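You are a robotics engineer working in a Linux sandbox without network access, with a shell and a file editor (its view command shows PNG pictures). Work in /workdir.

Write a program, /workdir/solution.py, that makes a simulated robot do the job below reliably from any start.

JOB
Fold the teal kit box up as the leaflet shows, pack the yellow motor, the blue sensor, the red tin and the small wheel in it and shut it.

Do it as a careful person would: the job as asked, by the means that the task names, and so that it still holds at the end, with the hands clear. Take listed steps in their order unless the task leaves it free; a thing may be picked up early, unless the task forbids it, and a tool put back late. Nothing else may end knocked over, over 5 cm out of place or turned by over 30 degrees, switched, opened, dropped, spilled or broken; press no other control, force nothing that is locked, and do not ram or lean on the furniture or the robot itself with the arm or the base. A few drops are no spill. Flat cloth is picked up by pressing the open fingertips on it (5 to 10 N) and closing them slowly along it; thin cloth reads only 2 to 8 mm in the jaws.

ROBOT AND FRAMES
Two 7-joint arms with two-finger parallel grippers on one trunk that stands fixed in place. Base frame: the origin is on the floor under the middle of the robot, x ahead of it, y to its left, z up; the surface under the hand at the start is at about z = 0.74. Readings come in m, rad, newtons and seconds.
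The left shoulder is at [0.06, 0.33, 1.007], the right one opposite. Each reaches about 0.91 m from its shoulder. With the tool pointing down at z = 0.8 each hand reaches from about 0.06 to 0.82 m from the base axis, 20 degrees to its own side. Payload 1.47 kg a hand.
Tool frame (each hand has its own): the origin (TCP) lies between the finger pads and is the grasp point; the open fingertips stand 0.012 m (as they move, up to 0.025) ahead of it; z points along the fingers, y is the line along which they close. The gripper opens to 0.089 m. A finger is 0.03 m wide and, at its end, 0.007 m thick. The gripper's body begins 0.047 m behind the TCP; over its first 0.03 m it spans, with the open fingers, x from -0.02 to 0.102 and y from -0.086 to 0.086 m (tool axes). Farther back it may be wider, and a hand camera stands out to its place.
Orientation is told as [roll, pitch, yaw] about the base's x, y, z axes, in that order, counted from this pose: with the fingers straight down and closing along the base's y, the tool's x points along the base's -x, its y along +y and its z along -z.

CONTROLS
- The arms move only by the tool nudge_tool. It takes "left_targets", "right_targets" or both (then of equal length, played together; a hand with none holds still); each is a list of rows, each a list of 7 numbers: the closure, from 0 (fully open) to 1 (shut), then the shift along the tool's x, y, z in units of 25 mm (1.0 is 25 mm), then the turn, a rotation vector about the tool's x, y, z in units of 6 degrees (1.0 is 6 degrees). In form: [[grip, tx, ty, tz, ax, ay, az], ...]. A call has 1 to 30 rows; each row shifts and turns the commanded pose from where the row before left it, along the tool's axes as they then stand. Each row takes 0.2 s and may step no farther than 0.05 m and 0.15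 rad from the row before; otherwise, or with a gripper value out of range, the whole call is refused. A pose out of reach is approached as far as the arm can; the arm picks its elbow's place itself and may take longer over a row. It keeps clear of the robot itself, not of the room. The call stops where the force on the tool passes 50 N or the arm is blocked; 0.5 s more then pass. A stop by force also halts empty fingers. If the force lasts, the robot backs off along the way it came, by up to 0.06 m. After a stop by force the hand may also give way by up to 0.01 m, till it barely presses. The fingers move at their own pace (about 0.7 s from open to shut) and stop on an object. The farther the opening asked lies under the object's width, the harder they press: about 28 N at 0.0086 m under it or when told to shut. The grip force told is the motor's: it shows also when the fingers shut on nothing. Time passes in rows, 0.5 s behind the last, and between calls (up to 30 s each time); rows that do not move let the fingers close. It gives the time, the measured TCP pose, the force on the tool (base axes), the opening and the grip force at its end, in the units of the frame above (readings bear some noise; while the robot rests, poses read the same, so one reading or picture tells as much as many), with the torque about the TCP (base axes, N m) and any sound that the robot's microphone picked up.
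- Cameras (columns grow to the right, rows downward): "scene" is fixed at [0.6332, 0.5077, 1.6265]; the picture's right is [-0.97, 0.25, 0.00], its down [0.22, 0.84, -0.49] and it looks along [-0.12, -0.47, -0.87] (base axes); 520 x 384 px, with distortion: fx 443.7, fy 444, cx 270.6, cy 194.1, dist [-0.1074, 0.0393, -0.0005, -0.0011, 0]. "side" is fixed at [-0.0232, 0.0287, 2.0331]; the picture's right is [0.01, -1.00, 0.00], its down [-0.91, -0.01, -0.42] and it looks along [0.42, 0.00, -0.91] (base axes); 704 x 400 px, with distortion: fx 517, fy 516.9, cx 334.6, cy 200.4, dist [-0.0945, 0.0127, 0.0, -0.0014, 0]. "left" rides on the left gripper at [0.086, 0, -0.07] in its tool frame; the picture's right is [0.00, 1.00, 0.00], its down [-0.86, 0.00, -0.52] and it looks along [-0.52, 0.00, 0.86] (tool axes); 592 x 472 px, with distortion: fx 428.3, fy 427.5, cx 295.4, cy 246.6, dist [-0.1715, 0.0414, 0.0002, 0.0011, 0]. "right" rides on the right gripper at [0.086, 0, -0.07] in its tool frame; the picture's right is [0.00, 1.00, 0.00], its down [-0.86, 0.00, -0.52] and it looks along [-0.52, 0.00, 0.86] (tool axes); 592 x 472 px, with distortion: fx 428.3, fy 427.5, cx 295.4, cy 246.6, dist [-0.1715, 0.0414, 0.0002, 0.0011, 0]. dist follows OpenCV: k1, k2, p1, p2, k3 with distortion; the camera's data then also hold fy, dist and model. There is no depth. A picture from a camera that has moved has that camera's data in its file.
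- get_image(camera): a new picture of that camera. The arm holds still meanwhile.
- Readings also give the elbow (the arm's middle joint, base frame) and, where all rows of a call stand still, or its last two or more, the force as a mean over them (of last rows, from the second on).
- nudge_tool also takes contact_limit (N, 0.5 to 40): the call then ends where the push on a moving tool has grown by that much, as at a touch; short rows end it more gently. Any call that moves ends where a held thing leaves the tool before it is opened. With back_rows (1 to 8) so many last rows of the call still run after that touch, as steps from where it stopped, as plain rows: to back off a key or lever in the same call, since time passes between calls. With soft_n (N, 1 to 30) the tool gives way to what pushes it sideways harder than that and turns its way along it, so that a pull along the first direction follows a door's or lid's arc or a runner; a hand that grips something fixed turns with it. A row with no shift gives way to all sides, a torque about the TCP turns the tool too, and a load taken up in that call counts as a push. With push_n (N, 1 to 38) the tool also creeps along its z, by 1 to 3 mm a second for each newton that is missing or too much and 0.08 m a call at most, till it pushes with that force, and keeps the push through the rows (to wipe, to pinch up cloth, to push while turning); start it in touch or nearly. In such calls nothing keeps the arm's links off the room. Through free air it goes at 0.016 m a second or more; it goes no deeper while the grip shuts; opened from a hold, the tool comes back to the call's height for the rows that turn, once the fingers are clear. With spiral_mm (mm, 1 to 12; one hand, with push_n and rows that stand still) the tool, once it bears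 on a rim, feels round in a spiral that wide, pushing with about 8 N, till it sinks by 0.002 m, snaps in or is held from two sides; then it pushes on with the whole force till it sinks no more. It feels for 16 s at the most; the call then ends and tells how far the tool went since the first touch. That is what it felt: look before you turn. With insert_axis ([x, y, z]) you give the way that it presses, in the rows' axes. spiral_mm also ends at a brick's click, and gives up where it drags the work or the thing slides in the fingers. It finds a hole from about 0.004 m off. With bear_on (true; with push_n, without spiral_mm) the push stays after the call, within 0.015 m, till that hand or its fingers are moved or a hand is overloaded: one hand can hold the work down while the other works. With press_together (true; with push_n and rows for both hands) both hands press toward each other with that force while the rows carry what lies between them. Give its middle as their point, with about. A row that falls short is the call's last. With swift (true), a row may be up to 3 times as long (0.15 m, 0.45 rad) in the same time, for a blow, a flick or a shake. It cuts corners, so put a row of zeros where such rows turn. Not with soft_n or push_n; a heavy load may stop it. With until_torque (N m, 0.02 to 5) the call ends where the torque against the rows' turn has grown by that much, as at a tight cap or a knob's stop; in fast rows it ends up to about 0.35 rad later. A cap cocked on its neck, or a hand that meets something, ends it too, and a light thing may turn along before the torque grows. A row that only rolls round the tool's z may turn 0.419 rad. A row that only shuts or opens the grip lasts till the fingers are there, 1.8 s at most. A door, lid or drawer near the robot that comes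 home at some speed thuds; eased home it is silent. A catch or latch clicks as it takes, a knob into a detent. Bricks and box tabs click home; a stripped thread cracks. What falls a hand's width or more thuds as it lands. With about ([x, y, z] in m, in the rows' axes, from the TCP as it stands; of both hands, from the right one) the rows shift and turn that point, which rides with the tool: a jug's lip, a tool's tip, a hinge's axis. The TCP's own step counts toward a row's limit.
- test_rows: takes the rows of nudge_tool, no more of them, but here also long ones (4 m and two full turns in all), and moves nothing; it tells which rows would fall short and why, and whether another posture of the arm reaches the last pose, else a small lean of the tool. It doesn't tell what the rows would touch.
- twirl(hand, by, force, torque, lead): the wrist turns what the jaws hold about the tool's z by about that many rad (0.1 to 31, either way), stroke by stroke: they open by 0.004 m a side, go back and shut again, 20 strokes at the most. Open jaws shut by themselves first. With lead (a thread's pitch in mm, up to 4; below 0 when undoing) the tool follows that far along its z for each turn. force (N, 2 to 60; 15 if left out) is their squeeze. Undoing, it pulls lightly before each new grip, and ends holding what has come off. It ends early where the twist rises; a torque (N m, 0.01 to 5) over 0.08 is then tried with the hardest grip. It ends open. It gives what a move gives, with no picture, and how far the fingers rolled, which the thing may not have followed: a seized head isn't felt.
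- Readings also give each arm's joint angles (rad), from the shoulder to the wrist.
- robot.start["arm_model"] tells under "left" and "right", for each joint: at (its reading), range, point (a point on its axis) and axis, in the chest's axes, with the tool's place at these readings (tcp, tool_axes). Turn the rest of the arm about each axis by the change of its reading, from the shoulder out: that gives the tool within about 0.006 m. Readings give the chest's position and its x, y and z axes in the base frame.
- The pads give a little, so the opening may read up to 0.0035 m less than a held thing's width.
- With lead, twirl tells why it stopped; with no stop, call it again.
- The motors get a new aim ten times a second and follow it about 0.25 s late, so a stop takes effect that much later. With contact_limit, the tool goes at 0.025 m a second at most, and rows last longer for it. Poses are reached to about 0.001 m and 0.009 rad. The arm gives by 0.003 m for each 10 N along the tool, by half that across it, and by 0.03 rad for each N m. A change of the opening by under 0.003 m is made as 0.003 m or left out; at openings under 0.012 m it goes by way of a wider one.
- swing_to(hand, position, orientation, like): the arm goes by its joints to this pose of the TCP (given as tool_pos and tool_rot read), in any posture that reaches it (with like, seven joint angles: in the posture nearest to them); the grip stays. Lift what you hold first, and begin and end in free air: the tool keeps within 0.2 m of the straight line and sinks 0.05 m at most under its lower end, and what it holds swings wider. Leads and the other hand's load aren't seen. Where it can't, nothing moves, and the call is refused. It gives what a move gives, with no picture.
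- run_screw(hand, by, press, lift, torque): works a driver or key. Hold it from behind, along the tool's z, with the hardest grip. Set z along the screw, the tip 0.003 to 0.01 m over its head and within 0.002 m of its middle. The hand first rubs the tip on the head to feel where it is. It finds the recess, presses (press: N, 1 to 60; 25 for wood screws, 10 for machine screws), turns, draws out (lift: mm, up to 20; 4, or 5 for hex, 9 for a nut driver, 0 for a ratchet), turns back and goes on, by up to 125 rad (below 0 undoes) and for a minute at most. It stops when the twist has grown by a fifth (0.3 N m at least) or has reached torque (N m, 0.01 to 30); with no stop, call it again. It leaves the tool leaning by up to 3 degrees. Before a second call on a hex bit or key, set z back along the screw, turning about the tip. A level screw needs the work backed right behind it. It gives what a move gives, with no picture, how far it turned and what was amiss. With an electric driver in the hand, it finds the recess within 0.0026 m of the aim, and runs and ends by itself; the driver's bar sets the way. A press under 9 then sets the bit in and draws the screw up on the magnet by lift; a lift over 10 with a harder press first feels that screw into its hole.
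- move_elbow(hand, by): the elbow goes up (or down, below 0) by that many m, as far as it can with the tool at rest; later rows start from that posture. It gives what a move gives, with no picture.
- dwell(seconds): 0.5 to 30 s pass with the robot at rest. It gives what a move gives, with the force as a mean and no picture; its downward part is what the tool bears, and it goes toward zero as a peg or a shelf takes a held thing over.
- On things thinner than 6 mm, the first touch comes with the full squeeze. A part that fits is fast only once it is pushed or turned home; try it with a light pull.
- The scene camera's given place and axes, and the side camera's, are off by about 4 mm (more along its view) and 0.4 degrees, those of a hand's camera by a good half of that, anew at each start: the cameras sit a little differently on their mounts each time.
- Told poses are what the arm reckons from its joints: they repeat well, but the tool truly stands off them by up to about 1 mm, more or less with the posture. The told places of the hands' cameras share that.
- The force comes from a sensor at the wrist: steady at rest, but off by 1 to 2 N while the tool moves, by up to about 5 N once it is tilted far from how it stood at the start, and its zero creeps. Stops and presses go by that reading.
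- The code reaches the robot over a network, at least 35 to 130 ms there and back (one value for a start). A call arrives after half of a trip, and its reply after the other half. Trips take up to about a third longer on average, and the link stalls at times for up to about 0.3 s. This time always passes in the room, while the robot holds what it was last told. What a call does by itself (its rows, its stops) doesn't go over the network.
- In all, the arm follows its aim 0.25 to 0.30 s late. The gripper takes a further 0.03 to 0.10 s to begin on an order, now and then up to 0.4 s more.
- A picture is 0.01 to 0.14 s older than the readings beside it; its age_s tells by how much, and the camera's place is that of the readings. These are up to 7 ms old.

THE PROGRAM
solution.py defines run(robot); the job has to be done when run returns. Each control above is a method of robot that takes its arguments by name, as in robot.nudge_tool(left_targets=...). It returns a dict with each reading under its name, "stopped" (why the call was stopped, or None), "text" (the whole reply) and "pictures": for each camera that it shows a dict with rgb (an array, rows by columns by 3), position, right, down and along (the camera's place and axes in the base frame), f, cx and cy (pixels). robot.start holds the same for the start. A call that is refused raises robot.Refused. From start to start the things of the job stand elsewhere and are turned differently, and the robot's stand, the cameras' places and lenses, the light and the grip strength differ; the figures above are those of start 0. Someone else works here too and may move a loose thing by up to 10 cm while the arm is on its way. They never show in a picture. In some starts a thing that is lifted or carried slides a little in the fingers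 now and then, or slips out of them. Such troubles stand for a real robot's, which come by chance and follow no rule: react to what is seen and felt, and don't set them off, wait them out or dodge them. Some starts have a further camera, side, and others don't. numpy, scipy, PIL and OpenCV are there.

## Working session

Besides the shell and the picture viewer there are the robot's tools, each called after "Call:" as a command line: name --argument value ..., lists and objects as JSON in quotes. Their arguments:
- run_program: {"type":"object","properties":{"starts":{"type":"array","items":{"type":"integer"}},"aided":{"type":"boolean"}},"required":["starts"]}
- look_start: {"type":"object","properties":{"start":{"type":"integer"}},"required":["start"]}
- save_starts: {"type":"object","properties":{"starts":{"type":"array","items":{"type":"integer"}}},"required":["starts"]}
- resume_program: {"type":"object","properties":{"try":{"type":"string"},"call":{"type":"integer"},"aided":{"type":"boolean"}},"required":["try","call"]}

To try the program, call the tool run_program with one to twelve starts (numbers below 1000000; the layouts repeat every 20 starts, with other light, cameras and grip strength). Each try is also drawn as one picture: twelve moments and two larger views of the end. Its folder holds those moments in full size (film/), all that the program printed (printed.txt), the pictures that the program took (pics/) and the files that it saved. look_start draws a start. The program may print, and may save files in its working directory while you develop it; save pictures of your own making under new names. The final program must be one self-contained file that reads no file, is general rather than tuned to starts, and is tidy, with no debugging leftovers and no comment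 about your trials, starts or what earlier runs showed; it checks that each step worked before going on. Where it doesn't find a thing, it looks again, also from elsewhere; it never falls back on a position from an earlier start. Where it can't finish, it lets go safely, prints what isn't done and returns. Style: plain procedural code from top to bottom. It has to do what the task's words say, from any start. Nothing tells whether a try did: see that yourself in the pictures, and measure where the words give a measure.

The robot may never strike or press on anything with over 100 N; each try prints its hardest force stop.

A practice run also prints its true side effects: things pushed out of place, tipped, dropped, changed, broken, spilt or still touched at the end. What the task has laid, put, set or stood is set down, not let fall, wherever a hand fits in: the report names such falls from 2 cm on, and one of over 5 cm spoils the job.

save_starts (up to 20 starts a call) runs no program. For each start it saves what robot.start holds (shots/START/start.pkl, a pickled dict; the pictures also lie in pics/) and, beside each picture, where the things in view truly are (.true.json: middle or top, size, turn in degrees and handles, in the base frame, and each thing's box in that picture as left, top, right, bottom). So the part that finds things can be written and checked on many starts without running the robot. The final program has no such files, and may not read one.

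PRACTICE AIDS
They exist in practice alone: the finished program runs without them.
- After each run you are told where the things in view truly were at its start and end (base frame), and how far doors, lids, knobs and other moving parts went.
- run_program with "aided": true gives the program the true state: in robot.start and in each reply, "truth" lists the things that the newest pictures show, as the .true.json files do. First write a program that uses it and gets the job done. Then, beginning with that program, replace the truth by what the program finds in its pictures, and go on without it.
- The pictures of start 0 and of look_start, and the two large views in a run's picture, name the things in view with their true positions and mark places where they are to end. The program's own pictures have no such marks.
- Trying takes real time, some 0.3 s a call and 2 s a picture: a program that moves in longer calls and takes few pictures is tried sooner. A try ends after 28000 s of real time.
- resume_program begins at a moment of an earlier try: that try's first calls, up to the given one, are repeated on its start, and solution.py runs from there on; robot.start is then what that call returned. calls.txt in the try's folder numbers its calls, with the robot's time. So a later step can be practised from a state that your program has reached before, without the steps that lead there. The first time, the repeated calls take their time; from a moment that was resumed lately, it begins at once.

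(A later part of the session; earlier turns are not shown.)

Call:
run_program --starts '[0]' --aided true

```text
start 0: the program ran to its end; ended at 874 s after 352 calls; force stops 0; side effects: none; picture: runs/045_start0/film.png
truly, at the start (base frame, m): teal kit box middle [0.513, -0.012, 0.741], turned 161.0 degrees; yellow motor middle [0.362, 0.253, 0.749], turned -110.0 degrees; teal kit box inside top [0.512, -0.014, 0.743], turned 161.0 degrees; blue sensor middle [0.461, 0.3, 0.749], turned -99.0 degrees; red tin middle [0.535, 0.246, 0.749], turned -95.0 degrees; small wheel middle [0.648, 0.285, 0.749], turned -108.0 degrees; teal kit box back wall middle [0.477, -0.114, 0.741], turned to -0.0 degrees (shut 90.0, open 0.0); teal kit box right back ear middle [0.363, -0.073, 0.741], turned to 0.0 degrees (shut 90.0, open 0.0); teal kit box lid middle [0.443, -0.211, 0.741], turned to 0.0 degrees (shut 90.0, open 0.0); teal kit box right side middle [0.399, 0.028, 0.741], turned to 0.0 degrees (shut 90.0, open 0.0); teal kit box right lid wing middle [0.338, -0.178, 0.741], turned to 0.0 degrees (shut 90.0, open 0.0); teal kit box left back ear middle [0.591, -0.153, 0.741], turned to 0.0 degrees (shut 90.0, open 0.0); teal kit box left side middle [0.627, -0.052, 0.741], turned to 0.0 degrees (shut 90.0, open 0.0); teal kit box left lid wing middle [0.545, -0.251, 0.741], turned to 0.0 degrees (shut 90.0, open 0.0); teal kit box front wall middle [0.549, 0.09, 0.741], turned to -0.0 degrees (shut 90.0, open 0.0); teal kit box lid flap middle [0.41, -0.304, 0.741], turned to 0.0 degrees (shut 90.0, open 0.0)
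truly, at the end (base frame, m): teal kit box middle [0.471, 0.002, 0.741], turned 180.0 degrees; yellow motor middle [0.362, 0.253, 0.749], turned -110.0 degrees; teal kit box inside top [0.471, 0.001, 0.743], turned 180.0 degrees; blue sensor middle [0.461, 0.3, 0.749], turned -99.0 degrees; red tin middle [0.535, 0.246, 0.749], turned -95.0 degrees; small wheel middle [0.648, 0.285, 0.749], turned -108.0 degrees; teal kit box wall top middle [0.471, 0.081, 0.795], turned to 86.7 degrees (shut 90.0, open 0.0); teal kit box right front ear middle [0.406, 0.081, 0.768], turned to 89.6 degrees (shut 90.0, open 0.0); teal kit box front wall middle [0.471, 0.084, 0.768], turned to 89.5 degrees (shut 90.0, open 0.0); teal kit box right back ear middle [0.406, -0.076, 0.768], turned to 89.6 degrees (shut 90.0, open 0.0); teal kit box inner wall middle [0.471, 0.077, 0.769], turned to 92.5 degrees (shut 90.0, open 0.0); teal kit box back wall middle [0.471, -0.079, 0.768], turned to 89.2 degrees (shut 90.0, open 0.0); teal kit box lid flap middle [0.471, 0.073, 0.767], turned to 87.4 degrees (shut 90.0, open 0.0); teal kit box left front ear middle [0.535, 0.081, 0.768], turned to 89.6 degrees (shut 90.0, open 0.0); teal kit box lid middle [0.471, -0.003, 0.792], turned to 92.7 degrees (shut 90.0, open 0.0); teal kit box right side middle [0.376, 0.003, 0.768], turned to 89.5 degrees (shut 90.0, open 0.0)
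truly, parts that move: teal kit box back wall turns from 90 (shut) to 0 (open) degrees: -0 at the start, -0.2 to 90.5 on the way, 89.2 at the end; teal kit box right back ear turns from 90 (shut) to 0 (open) degrees: 0 at the start, -26.6 to 157.9 on the way, 89.6 at the end; teal kit box lid turns from 90 (shut) to 0 (open) degrees: 0 at the start, -0.4 to 92.7 on the way, 92.7 at the end; teal kit box right side turns from 90 (shut) to 0 (open) degrees: 0 at the start, 0 to 145.8 on the way, 89.5 at the end; teal kit box right lid wing turns from 90 (shut) to 0 (open) degrees: 0 at the start, 0 to 146.8 on the way, 88 at the end; teal kit box left back ear turns from 90 (shut) to 0 (open) degrees: 0 at the start, -46.7 to 160.1 on the way, 91.3 at the end; teal kit box left side turns from 90 (shut) to 0 (open) degrees: 0 at the start, 0 to 151.4 on the way, 90.3 at the end; teal kit box left lid wing turns from 90 (shut) to 0 (open) degrees: 0 at the start, 0 to 149.2 on the way, 89 at the end
ALL fs=90 ns=89 ffe=90 nfe=90 fbe=91 nbe=90 front=90 rim=87 inner=92 back=89 lid=93 flap=87 fw=89 nw=88
```

```bash
cd /workdir; grep -E "LOCATE|SURVEY|==|\|" runs/045_start0/log.txt | cut -c1-220; ls -la runs/045_start0 | head -20
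```

```text
== survey
  SURVEY table 740.4 edge 294  d(1,2,0.1) {'left': array([ 0.3, -0.5, -1. ,  0.3,  0.2, -0.4]), 'right': array([-3. ,  1.5, -0. ,  0. ,  0.1, -0.3])}
== fold_sides
  LOCATE 27 [(145, np.float64(0.0))] err(-0.4,-1.1,0.2) 
  LOCATE 53 [(133, np.float64(0.0))] err(-0.2,-1.0,0.4) ns 90/87 nfe -12/-12 nbe -8/-12
  LOCATE 66 [(180, np.float64(0.0))] err(-0.4,-1.3,0.3) ns 90/87 nfe -12/-12 nbe -13/-12
  LOCATE 73 [(132, np.float64(0.0))] err(0.5,-1.1,0.5) 
  LOCATE 104 [(145, np.float64(0.0003063292332343654))] err(2.3,-1.9,-0.0) fs 94/90 ffe -22/-24 fbe -24/-24
== fold_front_ears
  LOCATE 114 [(175, np.float64(0.0004172586109262148))] err(-0.4,-1.0,0.2) ns 90/87 fs 93/90
  LOCATE 138 [(175, np.float64(0.0007055186080532874))] err(-0.3,-0.9,0.3) ns 90/87 fs 93/90 nfe 53/90 ffe 40/90
== fold_front
  LOCATE 158 [(107, np.float64(0.00712270477776236))] err(0.9,-1.4,0.3) front 32/33 rim 2/1 inner 33/29
   | heard: click, click d(5,0,-0.2) rim=80 inner=101
== fold_back_ears
  LOCATE 186 [(158, np.float64(0.003109373715327867))] err(-1.3,-0.3,0.6) nbe -8/-12 fbe -24/-24
  LOCATE 200 [(163, np.float64(0.0))] err(0.2,-0.7,0.3) nbe 89/90 fbe 89/91
== fold_lid_edges
  LOCATE 209 [(146, np.float64(0.0))] err(-1.0,-0.3,0.3) 
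  LOCATE 234 [(144, np.float64(0.0))] err(-1.2,-0.4,0.4) fw 93/89
  LOCATE 262 [(117, np.float64(0.0))] err(-1.2,-0.3,0.2) nw 92/88
  LOCATE 285 [(88, np.float64(6.216489237703007e-05))] err(-0.8,0.2,0.3) flap 59/56
== raise_back_wall
  LOCATE 294 [(212, np.float64(0.002539598478648115))] err(-0.3,-0.7,0.3) 
  LOCATE 309 [(196, np.float64(0.003382974368852558))] err(-0.1,-0.4,0.4) lid 34/32
  LOCATE 320 [(123, np.float64(0.0037476032769740283))] err(-0.5,-0.5,0.1) back 50/78 lid 36/37
== shut_lid
  LOCATE 330 [(124, np.float64(0.004110744150094863))] err(-0.7,-0.5,0.1) back 49/49 lid 36/37
  LOCATE 351 [(81, np.float64(0.001762324362943558))] err(-0.5,-0.2,0.3) lid 92/93
total 22552
drwxr-xr-x  4 agent agent     4096 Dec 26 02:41 .
drwxr-xr-x 46 agent agent     4096 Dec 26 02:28 ..
-rw-r--r--  1 agent agent     7749 Jan  1  1970 calls.txt
drwxr-xr-x  2 agent agent     4096 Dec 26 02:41 film
-rw-r--r--  1 agent agent  1321202 Jan  1  1970 film.png
-rw-r--r--  1 agent agent    32491 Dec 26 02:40 log.txt
-rw-r--r--  1 agent agent 21595765 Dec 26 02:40 looks.pkl
-rw-r--r--  1 agent agent     7251 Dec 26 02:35 mark_fold_back_ears.pkl
-rw-r--r--  1 agent agent     7565 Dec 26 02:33 mark_fold_front.pkl
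-rw-r--r--  1 agent agent     7208 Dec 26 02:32 mark_fold_front_ears.pkl
-rw-r--r--  1 agent agent     7423 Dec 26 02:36 mark_fold_lid_edges.pkl
-rw-r--r--  1 agent agent     6838 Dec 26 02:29 mark_fold_sides.pkl
-rw-r--r--  1 agent agent     7518 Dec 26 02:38 mark_raise_back_wall.pkl
-rw-r--r--  1 agent agent     7186 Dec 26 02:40 mark_shut_lid.pkl
-rw-r--r--  1 agent agent     5989 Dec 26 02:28 mark_survey.pkl
drwxr-xr-x  2 agent agent     4096 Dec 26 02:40 pics
-rw-r--r--  1 agent agent      104 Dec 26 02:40 printed.txt
-rw-r--r--  1 agent agent    42824 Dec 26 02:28 solution.py
```

```bash
cd /workdir && sed -n '/^2[0-9] /,/^53 /p' runs/045_start0/log.txt | cut -c1-150 | sed -n '8,40p'; python3 - <<'E'
import pickle
from PIL import Image
L=pickle.load(open('runs/045_start0/looks.pkl','rb'))
print([(l['n'],l['camera']) for l in L])
S=Image.new('RGB',(1184,944))
for k,n in enumerate((138,200,320,351)):
    l=[l for l in L if l['n']==n][0]; S.paste(Image.fromarray(l['picture']['rgb']),(k%2*592,k//2*472))
S.save('dev/a.png')
E
```

```text
25 hold_down>press>push r[ 27.  -13.8   8.2] F[-1.9  2.3 38.4] o0 d(1,1,-0.2)
26 locate>look>move l[-39.2 149.5 220.3] F[ 0.2 -0.2 -0.2] o89 d(1,1,-0.2)
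27 locate>look>snap d(1,1,-0.2)
  LOCATE 27 [(145, np.float64(0.0))] err(-0.4,-1.1,0.2) 
28 lift_edge>travel>move l[-110.8   36.6  108.7] F[-0.3 -0.2  0.3] o89 d(0,0,0.0)
29 lift_edge>travel>move l[-110.2   36.4    9.3] F[ 0.  -0.3  0.2] o89 d(0,0,0.0)
30 fold_panel>lift_edge>move l[-110.3   36.4    2.2] F[-0.2 -0.4  0.2] o89 d(0,0,0.0)
31 fold_panel>lift_edge>move l[-102.2   36.2    1.4] F[-10.   -0.2   4.9] o89 d(0,0,0.0)
32 fold_panel>lift_edge>move l[-102.1   36.2    1.4] F[-10.2  -0.1   5. ] o89 d(0,0,0.0)
33 fold_panel>lift_edge>move l[-101.9   36.2    5.4] F[-8.1 -0.8 -0.5] o89 d(0,0,0.0) ns=4
34 fold_panel>lift_edge>move l[-101.6   36.3    4.4] F[-11.2  -0.7   0.4] o89 d(0,0,-0.1)
35 fold_panel>lift_edge>move l[-101.1   36.5    3.7] F[-12.1  -0.3   0.2] o89 d(1,-0,-0.4) ns=2
36 fold_panel>lift_edge>move l[-99.9  36.8   8.8] F[-12.2   0.9  -0.6] o89 d(1,-0,-0.4) ns=8
37 fold_panel>lift_edge>move l[-99.3  37.    8.3] F[-14.1   0.8   0.3] o89 d(2,-1,-0.7)
38 fold_panel>lift_edge>move l[-98.3  37.4   7.6] F[-14.7   1.1   0.3] o89 d(3,-1,-0.7)
39 fold_panel>lift_edge>move l[-95.6  37.5  14.6] F[-15.9   2.6  -0.1] o89 d(4,-2,-1.0) ns=15
40 fold_panel>lift_edge>move l[-75.6  36.4  57.7] F[-18.8   6.4  19.4] o89 d(6,-3,-1.4) ns=53
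41 fold_side>fold_panel>move l[-16.6  35.4  42.8] F[-7.2  0.4  8.1] o90 d(6,-3,-1.4) ns=139 nfe=-6 nbe=-6
42 fold_side>fold_panel>wait l[-16.   35.6  42.5] F[-5.7  0.1  6.1] o90 r[ 32.2 -16.9   8.5] F[ 3.8  1.3 37.6] o0 d(6,-3,-1.4) nfe=-11 nbe=-11
43 fold_side>fold_panel>move l[-15.5  35.4  39.9] F[-8.   0.6  7.9] o90 d(6,-3,-1.4) ns=142 nfe=-16 nbe=-16
44 fold_side>fold_panel>wait l[-14.8  35.5  39.9] F[-7.   0.3  7.2] o90 r[ 32.3 -17.    8.5] F[ 4.   1.3 37.5] o0 d(6,-3,-1.4) nfe=-20 nbe=-20
45 fold_side>fold_panel>move l[-15.   35.4  39.1] F[-7.9  0.1  7.9] o90 d(6,-3,-1.4) ns=144 nfe=-21 nbe=-21
46 fold_side>fold_panel>wait l[-14.6  35.4  38.9] F[-7.3 -0.1  7.4] o90 r[ 32.3 -17.    8.5] F[ 4.   1.3 37.5] o0 d(6,-3,-1.4) nfe=-24 nbe=-24
47 fold_side>fold_panel>move l[-14.5  35.5  38.3] F[-8.   0.1  7.6] o90 d(6,-3,-1.4)
48 fold_side>fold_panel>wait l[-14.4  35.5  38.1] F[-7.6 -0.1  7.5] o90 r[ 32.3 -17.    8.5] F[ 4.   1.3 37.5] o0 d(6,-3,-1.4) ns=146 nfe=-26 nbe=-26
49 fold_side>fold_panel>wait l[-14.2  35.5  38.1] F[-7.2 -0.2  7.2] o90 r[ 32.4 -17.1   8.5] F[ 4.   1.3 37.4] o0 d(6,-3,-1.6)
50 fold_side>fold_panel>move l[-77.7  36.8  53.8] F[-0.5  0.   0.4] o89 d(6,-3,-1.6) ns=87 nfe=-12 nbe=-12
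51 look>rise>move l[-77.9  36.  130.5] F[-0.5 -0.1  0.4] o89 d(6,-3,-1.6)
52 locate>look>move l[-40.  150.6 220.1] F[ 0.3 -0.1  0.2] o89 d(6,-3,-1.6)
53 locate>look>snap d(6,-3,-1.6)
[(5, 'left'), (6, 'right'), (7, 'scene'), (13, 'right'), (15, 'right'), (18, 'left'), (20, 'left'), (27, 'left'), (53, 'left'), (66, 'left'), (73, 'right'), (104, 'right'), (114, 'left'), (138, 'left'), (158, 'left'), (186, 'right'), (200, 'right'), (209, 'right'), (234, 'right'), (262, 'right'), (285, 'right'), (294, 'right'), (309, 'right'), (320, 'right'), (330, 'right'), (351, 'left')]
```

View /workdir/dev/a.png

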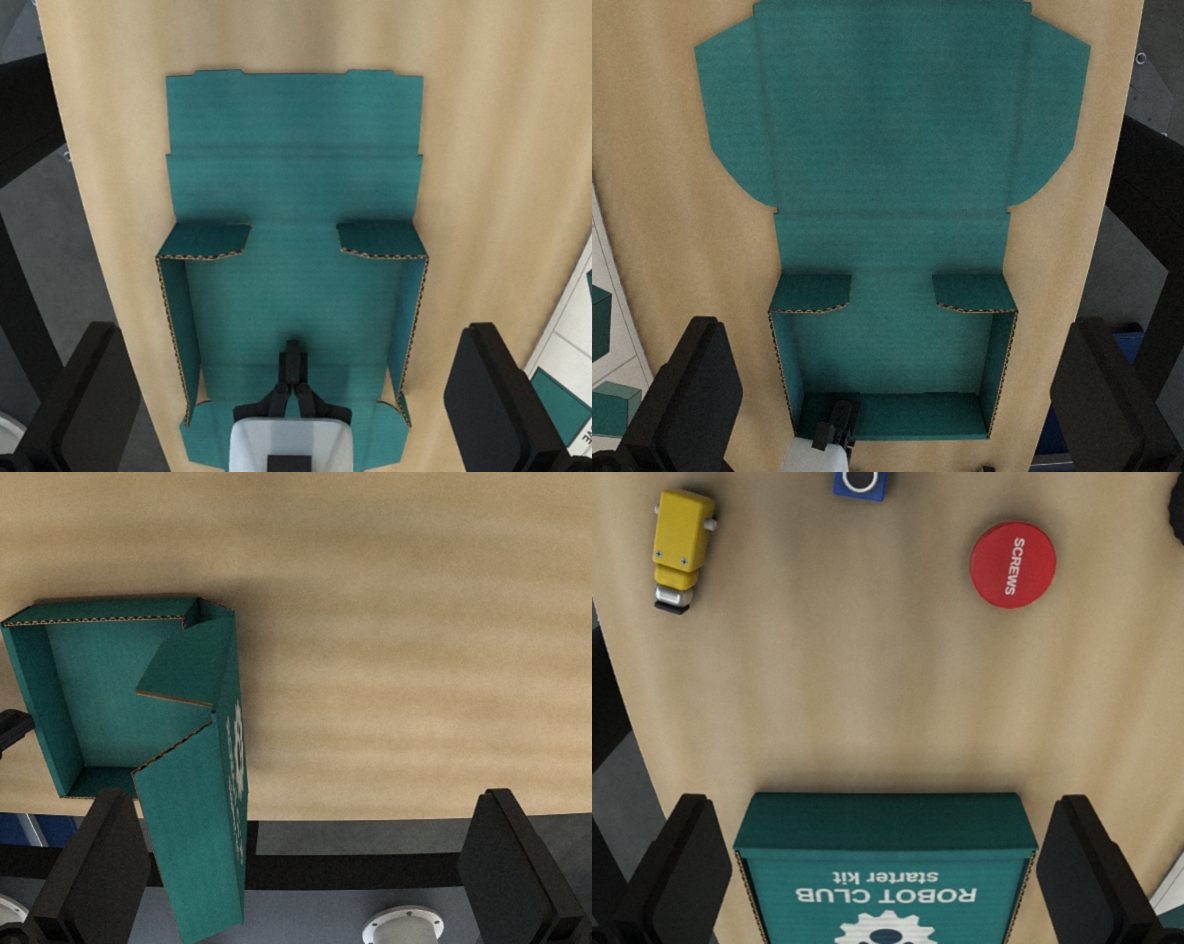

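```bash
cd /workdir && grep -E "lift_edge>move" runs/045_start0/log.txt | sed -e 's/fold_panel>lift_edge>move//; s/raise_[a-z_]*>lift_edge>move//' | cut -c1-110 | sed -n '12,70p'
```

```text
76  r[110.5 -35.2   2.6] F[ 0.1 -0.4  0.2] o89 d(0,0,0.0)
77  r[101.5 -35.3   4.1] F[7.8 0.7 0. ] o89 d(0,0,0.0) fs=2
78  r[101.3 -35.5   4.1] F[ 7.8  0.6 -0.1] o89 d(0,0,0.0)
79  r[101.3 -35.5   3.9] F[ 9.4  0.5 -0.2] o89 d(0,0,0.0)
80  r[100.9 -35.4   9.1] F[ 9.   0.9 -1.1] o89 d(0,0,0.0) fs=8
81  r[100.5 -35.7   9.9] F[11.5  0.7 -0.7] o89 d(0,0,0.0)
82  r[100.2 -35.9  10.2] F[12.7  0.4 -0.7] o89 d(-0,-0,0.1) fs=10
83  r[ 98.7 -35.9  16. ] F[12.3  0.1 -0.5] o89 d(-1,-0,-0.2) fs=16
84  r[ 98.4 -36.1  16.4] F[13.8  0.1  0.1] o89 d(-1,-0,-0.2)
85  r[ 97.7 -36.5  16.9] F[14.4 -0.3  1. ] o89 d(-1,-0,-0.2) fs=18
86  r[ 94.1 -36.5  25.5] F[12.6 -0.6  2. ] o89 d(-1,-0,-0.3) fs=27
87  r[ 93.8 -36.5  25.6] F[13.7 -0.7  2.9] o89 d(-1,-0,-0.3)
88  r[ 93.5 -36.6  25.4] F[14.6 -1.   3.6] o89 d(-1,-0,-0.3)
89  r[ 74.2 -36.5  62.9] F[ 7.  -1.1  7. ] o89 d(-2,0,-0.5) fs=62
141  l[ -0.6 158.5   1.9] F[ 0.1 -0.2 -0.1] o89 d(0,0,0.0)
142  l[ -0.6 148.1   1.8] F[-1.2  5.1  1.7] o89 d(0,0,0.0)
143  l[ -0.5 148.    1.8] F[-1.   4.8  1.5] o89 d(0,0,0.0)
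144  l[ -0.3 147.9   1.5] F[-2.2  9.   2.6] o89 d(-0,-0,-0.0)
145  l[ -0.2 147.8   1.5] F[-2.1  9.   2.6] o89 d(-0,-0,-0.0)
146  l[  0.1 147.5   5.1] F[-0.9  8.4 -0.2] o89 d(-0,-0,-0.0)
147  l[  0.4 147.2   5.4] F[-0.5 10.9  0. ] o89 d(0,-1,-0.0)
148  l[  0.5 146.8   4.4] F[-0.7 13.5  0.5] o89 d(1,-1,-0.0)
149  l[  0.5 145.7  10.9] F[-0.6 13.2  0.8] o89 d(1,-1,-0.0) rim=4 inner=4
150  l[  0.6 145.5   9.8] F[-0.8 14.7  1.3] o89 d(1,-2,-0.3)
151  l[  0.7 145.3   9.8] F[-0.7 14.8  1.3] o89 d(1,-2,-0.2)
152  l[  1.1 142.3  18.9] F[-1.2 15.6  3. ] o89 d(1,-2,-0.2) rim=10 inner=10
153  l[  1.2 116.9  62.2] F[-1.   6.4  6.6] o89 d(1,-3,-0.2) inner=58
212  r[  99.2 -237.5    2.2] F[-0.3 -0.4  0.4] o89 d(0,0,0.0)
213  r[  89.  -237.9    2.7] F[ 7.3 -0.1 -0.4] o89 d(0,0,0.0) fw=2
214  r[  89.  -238.     2.7] F[ 7.2 -0.3 -0.2] o89 d(0,0,0.0)
215  r[  88.8 -238.2    4. ] F[ 9.2 -0.4 -0.5] o89 d(0,0,0.0) fw=3
216  r[  88.1 -238.     7.8] F[ 9.4 -0.4 -1.3] o89 d(0,0,0.0) fw=8
217  r[  87.5 -238.2    8.5] F[11.2 -1.3 -1. ] o89 d(0,0,-0.2)
218  r[  87.  -238.5    8.6] F[11.8 -1.1 -0.7] o89 d(-0,0,-0.4)
219  r[  85.5 -238.5   13. ] F[12.  -1.2 -1.4] o89 d(-0,-0,-0.6) fw=15
220  r[  84.7 -238.8   13.5] F[13.2 -1.4 -0.7] o89 d(-0,-0,-0.6)
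221  r[  83.9 -239.1   13.2] F[14.3 -1.6 -0.1] o89 d(-0,-0,-0.6)
222  r[  81.2 -239.1   20.1] F[12.8 -1.3  0.9] o89 d(0,0,-0.9) fw=25
223  r[  80.5 -239.2   20.9] F[14.4 -1.7  2.1] o89 d(0,0,-0.9)
224  r[  80.5 -239.2   20.9] F[14.8 -1.9  2.5] o89 d(0,0,-0.9) fw=27
225  r[  66.5 -239.1   54.3] F[ 7.7 -2.3  6. ] o89 d(0,0,-0.9) fw=58
237  r[ -97.6 -238.7    2.2] F[ 0.3 -0.3  0.3] o88 d(0,0,0.0)
238  r[ -89.8 -239.1    1.6] F[-7.9  0.9  3.5] o89 d(0,0,0.0)
239  r[ -89.8 -239.1    1.5] F[-8.   0.8  3.5] o89 d(0,0,0.0)
240  r[ -89.7 -239.1    1.4] F[-9.5 -0.4  4.9] o89 d(0,0,0.0)
241  r[ -89.7 -239.2    3.8] F[-8.5  0.3 -0.3] o89 d(0,0,0.0) nw=3
242  r[ -88.8 -239.4    3.4] F[-10.7   1.7  -0.4] o89 d(-1,-0,0.3)
243  r[ -88.3 -239.7    3.3] F[-12.3   0.3   0.2] o89 d(-1,-0,0.4)
244  r[ -87.6 -240.2    6.9] F[-12.3   0.   -0.8] o89 d(-1,0,0.6) nw=8
245  r[ -86.3 -240.4    6.5] F[-13.9  -1.3  -0.1] o89 d(-1,-0,1.0)
246  r[ -85.4 -240.8    6.6] F[-14.5  -1.3  -0.3] o89 d(-1,0,1.3)
247  r[ -83.4 -241.    11.9] F[-14.8  -3.2  -0.6] o89 d(-1,1,1.5) nw=14
248  r[ -83.2 -241.    11.9] F[-15.4  -1.3   0.2] o89 d(-1,1,1.5)
249  r[ -64.2 -240.8   34.3] F[-14.3  -5.1  12. ] o89 d(-1,1,1.9) nw=54
265  r[  -1.1 -296.     2.1] F[ 0.  -0.3  0.4] o89 d(-0,-0,-0.2)
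266  r[  -0.1 -287.2    2. ] F[ 0.6 -7.5  0. ] o89 d(-0,-0,-0.2)
267  r[  -0.1 -287.1    2. ] F[ 0.7 -7.3 -0.1] o89 d(-0,-0,-0.2)
268  r[   0. -287.    2.] F[  1.2 -10.9   0.5] o89 d(-0,-0,-0.2)
269  r[   0.1 -286.8    6.3] F[  1.4 -10.5  -0.6] o89 d(-0,-0,-0.2) flap=6
```

```bash
cd /workdir && ls && wc -l src/* dev/* && cat src/a_model.py src/b_vision.py
```

```text
dev
pics
runs
shots
solution.py
src
src_044
start0
     106 src/a_model.py
     189 src/b_vision.py
     224 src/c_motion.py
     332 src/e_fold.py
      21 src/g_main.py
    4865 dev/a.png
   19385 dev/all_scene.png
   14094 dev/b.png
   10170 dev/b0.png
    9151 dev/b2.png
      13 dev/cam.py
      88 dev/head.py
      10 dev/lay.py
      26 dev/lib0.py
      89 dev/lib1.py
      14 dev/mk.py
      10 dev/sheet.py
      17 dev/summ.py
      19 dev/t1.py
       5 dev/t2.py
       7 dev/t3.py
    4913 dev/top.png
      13 dev/top.py
      28 dev/vt.py
   63789 total
"""Fold the teal kit box as its leaflet shows, pack the four parts in it and shut it.

Lengths are in mm and angles in degrees.  The box frame has its origin on the table under the middle
of the box's floor; X points to the side wall far from the robot, Y to the front wall and Z up.
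"""
import cv2
import numpy as np
from scipy.optimize import least_squares
from scipy.spatial.transform import Rotation

LEFT, RIGHT = "left", "right"
HANDS = (LEFT, RIGHT)
FAR, NEAR = 1, -1
FRONT, BACK = 1, -1
SIDE_NAME = {FAR: "far", NEAR: "near"}
END_NAME = {FRONT: "front", BACK: "back"}

state = {}


class Setback(Exception):
    """A step did not work."""


# ---------------------------------------------------------------- geometry

def sin(angle):
    return np.sin(np.radians(angle))


def cos(angle):
    return np.cos(np.radians(angle))


def vec(*values):
    return np.array(values, float)


def toward(heading):
    return vec(cos(heading), sin(heading), 0)


def turn(axis, angle):
    """Rotation matrix about a unit axis."""
    return Rotation.from_rotvec(np.asarray(axis, float) * np.radians(angle)).as_matrix()


X, Y, Z = np.eye(3)
CARD = 2.6
SIDE_X, FRONT_Y, BACK_Y, LID_Y, FLAP_Y, WING_X = 94.0, 81.6, -81.6, -134.7, -287.5, 89.5
RIM_Y, INNER_Y = 135.7, 141.2


def mirrored(half):
    return half + [(-x, y) for x, y in reversed(half)]


def blank_panels():
    """The flat blank: name -> (parent, point on the crease, direction away from it, outline)."""
    panels = {
        "floor": (None, (0, 0), (0, 0), mirrored([(SIDE_X, BACK_Y), (SIDE_X, FRONT_Y)])),
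        "front": ("floor", (0, FRONT_Y), (0, 1), mirrored([(96.3, FRONT_Y), (96.3, RIM_Y)])),
        "rim": ("front", (0, RIM_Y), (0, 1), mirrored([(91.7, RIM_Y), (91.7, INNER_Y)])),
        "inner": ("rim", (0, INNER_Y), (0, 1), mirrored(
            [(91.7, INNER_Y), (88.5, 194), (69.5, 194), (67, 197), (36.5, 197), (34, 194)])),
        "back": ("floor", (0, BACK_Y), (0, -1), mirrored([(94.3, LID_Y), (94.3, BACK_Y)])),
        "lid": ("back", (0, LID_Y), (0, -1), mirrored([(90.5, FLAP_Y), (90.5, LID_Y)])),
        "flap": ("lid", (0, FLAP_Y), (0, -1), mirrored([(73.3, -332), (84.7, FLAP_Y)])),
    }
    for s, end in SIDE_NAME.items():
        for name, parent, crease, away, outline in (
            ("side", "floor", (SIDE_X, 0), (1, 0),
             [(SIDE_X, -78), (147.3, -78), (147.3, 79), (SIDE_X, 79)]),
            ("front ear", end + " side", (0, 79), (0, 1),
             [(97.5, 79), (145.5, 79), (145.5, 119), (135.5, 139), (97.5, 139)]),
            ("back ear", end + " side", (0, -78), (0, -1),
             [(97.5, -78), (145.5, -78), (145.5, -117), (135.5, -137.3), (97.5, -137.3)]),
            ("wing", "lid", (WING_X, 0), (1, 0),
             [(WING_X, -140.3), (98, -142), (109, -147.5), (120, -160), (128.5, -174), (135, -189),
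              (135, -263), (WING_X, -280)]),
        ):
            panels[end + " " + name] = (parent, (s * crease[0], crease[1]), (s * away[0], away[1]),
                                        [(s * x, y) for x, y in outline])
    return panels


PANELS = blank_panels()


def panel_frames(folds):
    """For each panel the turn and shift that take it from the flat blank to its folded place."""
    frames = {"floor": (np.eye(3), np.zeros(3))}
    for name, (parent, crease, away, _) in PANELS.items():
        if parent:
            rot, shift = frames[parent]
            pivot = vec(*crease, CARD / 2)
            fold = turn((away[1], -away[0], 0), folds.get(name, 0))
            frames[name] = (rot @ fold, shift + rot @ (pivot - fold @ pivot))
    return frames


def box_axes(box=None):
    """Turn and origin of the box frame in the base frame."""
    box = box or state["box"]
    return turn(Z, box["yaw"]), vec(box["x"], box["y"], state["table"])


# ---------------------------------------------------------------- pictures

MAP_X, MAP_Y = (50, 950), (-700, 650)
MOUNT_SPREAD = [2.5, 2.5, 2.5, 0.25, 0.25, 0.25]
POSE_SPREAD = {"x": 20, "y": 20, "yaw": 6}


def prepare(picture, camera):
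    """A picture freed of lens distortion, with its camera and its colour masks."""
    lens = np.array([[picture["f"], 0, picture["cx"]],
                     [0, picture.get("fy", picture["f"]), picture["cy"]], [0, 0, 1]])
    dist = np.array(picture.get("dist", np.zeros(5)), float)
    rgb = cv2.undistort(np.ascontiguousarray(picture["rgb"]), lens, dist)
    r, g, b = cv2.split(cv2.GaussianBlur(rgb.astype(np.float32), (0, 0), 0.8) + 1)
    masks = {"teal": (g > 1.25 * r) & (b > 0.65 * g) & (b < 1.45 * g) & (g > r + 10),
             "wood": (r > 1.03 * g) & (r < 1.6 * g) & (g > 1.08 * b) & (g < 2.2 * b) & (r > 40)}
    view = {name: cv2.morphologyEx(mask.astype(np.uint8), cv2.MORPH_OPEN, np.ones((3, 3), np.uint8))
            for name, mask in masks.items()}
    return {**view, "rgb": (r, g, b), "lens": lens, "camera": camera,
            "place": 1000 * np.array(picture["position"], float),
            "axes": np.array([picture["right"], picture["down"], picture["along"]], float)}


def project(view, points):
    """Pixels of base-frame points, allowing for how the camera truly sits on its mount."""
    mount = state["mounts"].get(view["camera"], np.zeros(6))
    local = ((points - view["place"]) @ view["axes"].T - mount[:3]) @ turn(mount[3:], 1)
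    local[..., 2] = np.maximum(local[..., 2], 1)
    return (local / local[..., 2:]) @ view["lens"][:2].T


def sample(image, pixels):
    """Values of an image at these pixels; zero outside it."""
    grid = np.clip(pixels, -9, 9999).astype(np.float32).reshape(-1, pixels.shape[-2], 2)
    values = cv2.remap(image.astype(np.float32), grid, None, cv2.INTER_LINEAR)
    return values.reshape(pixels.shape[:-1])


def from_above(view, image, cell, height=0):
    """An image laid out on a level plane: rows run along the base's x, columns along its y."""
    x, y = np.meshgrid(np.arange(*MAP_X, cell), np.arange(*MAP_Y, cell), indexing="ij")
    return sample(image, project(view, np.dstack([x, y, np.full(x.shape, state["table"] + height)])))


def outline_points(step=6):
    """Points along the edges of both faces of every panel, each with a neighbour on its edge."""
    points = {}
    for name, (*_, outline) in PANELS.items():
        rows = []
        for a, b in zip(np.array(outline), np.roll(outline, -1, 0)):
            length = np.linalg.norm(b - a)
            count = int(length // step)
            for along in (np.arange(count) + 0.5) / max(count, 1):
                at = a + (b - a) * along
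                rows += [[(*at, z), (*(at + (b - a) / length), z)] for z in (0, CARD)]
        points[name] = np.array(rows)
    return points


OUTLINES = outline_points()
CORNERS = {name: np.array([[(*c, 0), (*c, CARD)] for c in panel[3]]) for name, panel in PANELS.items()}


def place_model(box, points):
    """Base-frame places of points given on the panels of the flat blank."""
    rot, origin = box_axes(box)
    frames = panel_frames(box)
    return [(points[name] @ frames[name][0].T + frames[name][1]) @ rot.T + origin for name in points]


def draw_model(view, box):
    """The mask that the box would cover in a view."""
    mask = np.zeros(view["teal"].shape, np.uint8)
    for panel in place_model(box, CORNERS):
        pixels = np.round(np.clip(project(view, panel), -9999, 9999) * 16).astype(np.int32)
        rims = np.concatenate([pixels, np.roll(pixels, -1, 0)[:, ::-1]], 1)
        for face in (pixels[:, 0], pixels[:, 1], *rims):
            cv2.fillPoly(mask, [np.ascontiguousarray(face)], 1, shift=4)
    return mask


def search_box(views, box, yaws, cell=4):
    """Rough pose of the box: where its footprint best covers teal and is ringed by bare table."""
    teal = sum(from_above(view, view["teal"], cell) for view in views)
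    wood = sum(from_above(view, view["wood"], cell) for view in views)
    half = 360 // cell
    evidence = np.pad((teal - wood) / np.maximum(teal + wood, 1), half).astype(np.float32)
    found = []
    for yaw in yaws:
        shape = np.zeros((2 * half + 1, 2 * half + 1), np.uint8)
        for panel in place_model({**box, "x": 0, "y": 0, "yaw": yaw}, CORNERS):
            cv2.fillPoly(shape, [np.round(panel[:, 0, 1::-1] / cell + half).astype(np.int32)], 1)
        ring = cv2.dilate(shape, np.ones((9, 9), np.uint8)) - shape
        scores = cv2.matchTemplate(evidence, shape.astype(np.float32) - ring, cv2.TM_CCORR)
        _, score, _, (col, row) = cv2.minMaxLoc(scores)
        found.append((score, MAP_X[0] + row * cell, MAP_Y[0] + col * cell, yaw))
    return {**box, **dict(zip(POSE_SPREAD, max(found)[1:]))}


def scan_fold(views, box, name):
    """Rough angle of a panel: the one that covers most teal and least table, near the expected one."""
    def merit(angle):
        covered = sum(np.sum(draw_model(view, {**box, name: angle}) * (view["teal"] - view["wood"].astype(int)))
                      for view in views)
        return covered - 4 * abs(angle - box.get(name, 0))
    return max([box.get(name, 0), *range(-40, 111, 8)], key=merit)


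def match_edges(view, box, reach):
    """For the model's silhouette points: their numbers, normals and the card's edge seen along these."""
    pixels = project(view, np.concatenate(place_model(box, OUTLINES)))
    at, tangent = pixels[:, 0], pixels[:, 1] - pixels[:, 0]
    normal = tangent[:, ::-1] * [1, -1] / (np.linalg.norm(tangent, axis=1, keepdims=True) + 1e-9)
    mask = draw_model(view, box)
    normal *= np.sign(sample(mask, at - 2 * normal) - sample(mask, at + 2 * normal))[:, None]
    size = view["teal"].shape[::-1]
    clear = (sample(mask, at + 1.6 * normal) < 0.3) & (sample(mask, at + 7 * normal) < 0.1)
    other_face = at.reshape(-1, 2, 2)[:, ::-1].reshape(-1, 2)
    outermost = np.sum((at - other_face) * normal, 1) > 0
    index = np.flatnonzero(clear & outermost & np.all((at > 6) & (at < np.subtract(size, 6)), 1))
    if len(index) == 0:
        return index, np.zeros((0, 2)), np.zeros((0, 2))
    at, normal = at[index], normal[index]
    steps = np.arange(-reach - 4, reach + 4.1, 0.5)
    line = at[:, None] + steps[:, None] * normal[:, None]
    r, g, _ = view["rgb"]
    teal, wood, redness = sample(view["teal"], line), sample(view["wood"], line), sample(r - g, line)
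    crossing = (teal[:, :-16] > 0.5) & (wood[:, 16:] > 0.5)
    slope = (redness[:, 9:-7] - redness[:, 7:-9]) * crossing
    peak = np.argmax(slope * (1 - 0.5 * np.abs(steps[8:-8]) / reach), 1)
    weight = np.maximum(slope, 0) * (np.abs(np.arange(slope.shape[1]) - peak[:, None]) <= 3)
    offset = weight @ steps[8:-8] / (weight.sum(1) + 1e-9)
    seen = slope.max(1) > 2
    return index[seen], normal[seen], (at + offset[:, None] * normal)[seen]


def fit_box(views, box, panels=(), cameras=()):
    """Fit the box's pose, these panels' angles and these cameras' mounts to the card's edges."""
    names = [*POSE_SPREAD, *panels]
    spread = np.array([*POSE_SPREAD.values(), *[15] * len(panels), *MOUNT_SPREAD * len(cameras)], float)
    values = first = np.array([box.get(name, 0) for name in names] + [0] * 6 * len(cameras), float)

    def adopt(trial):
        state["mounts"].update(zip(cameras, trial[len(names):].reshape(-1, 6)))
        return {**box, **dict(zip(names, map(float, trial)))}

    def misfit(trial):
        points = np.concatenate(place_model(adopt(trial), OUTLINES))[:, 0]
        errors = [np.sum((project(view, points[index]) - seen) * normal, 1)
                  for view, (index, normal, seen) in zip(views, matches)]
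        return np.concatenate(errors + [2 * (trial - first) / spread])

    for reach in (24, 16, 10, 6, 4):
        matches = [match_edges(view, adopt(values), reach) for view in views]
        values = least_squares(misfit, values, loss="cauchy", f_scale=reach / 4, x_scale=spread,
                               max_nfev=8).x
    return adopt(values)


def agreement(view, box):
    """How many of the model's edge points are seen where they should be, and how much of it shows table."""
    index, normal, seen = match_edges(view, box, 4)
    at = project(view, np.concatenate(place_model(box, OUTLINES))[index, 0])
    inside = cv2.erode(draw_model(view, box), np.ones((7, 7), np.uint8))
    return (int(np.sum(np.abs(np.sum((at - seen) * normal, 1)) < 2.5)),
            np.sum(inside & view["wood"]) / max(np.sum(inside), 1))


def fits(view, box):
    edges, bare = agreement(view, box)
    return edges >= 30 and bare < 0.03


def find_table_edge(views, cell=3):
    """The base x of the table's near edge, or None."""
    votes = []
    for view in views:
        wood = from_above(view, view["wood"], cell)
        light = from_above(view, view["rgb"][1], cell)
        known = from_above(view, np.maximum(view["wood"], view["teal"]), cell)
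        inside = from_above(view, cv2.erode((view["rgb"][1] > 2).astype(np.uint8), np.ones((5, 5))), cell)
        step = (wood[4:] > 0.5) & (wood[2:-2] > 0.5) & (known[1:-3] <= 0.5) & (known[:-4] < 0.5) \
            & (inside[:-4] > 0.9) & (light[:-4] < 0.8 * light[4:])
        votes.append(step.sum(1))
    votes = np.convolve(np.sum(votes, 0), np.ones(3), "same")
    votes[(500 - MAP_X[0]) // cell:] = 0
    return MAP_X[0] + cell * (np.argmax(votes) + 1.5) if votes.max() > 40 else None
```

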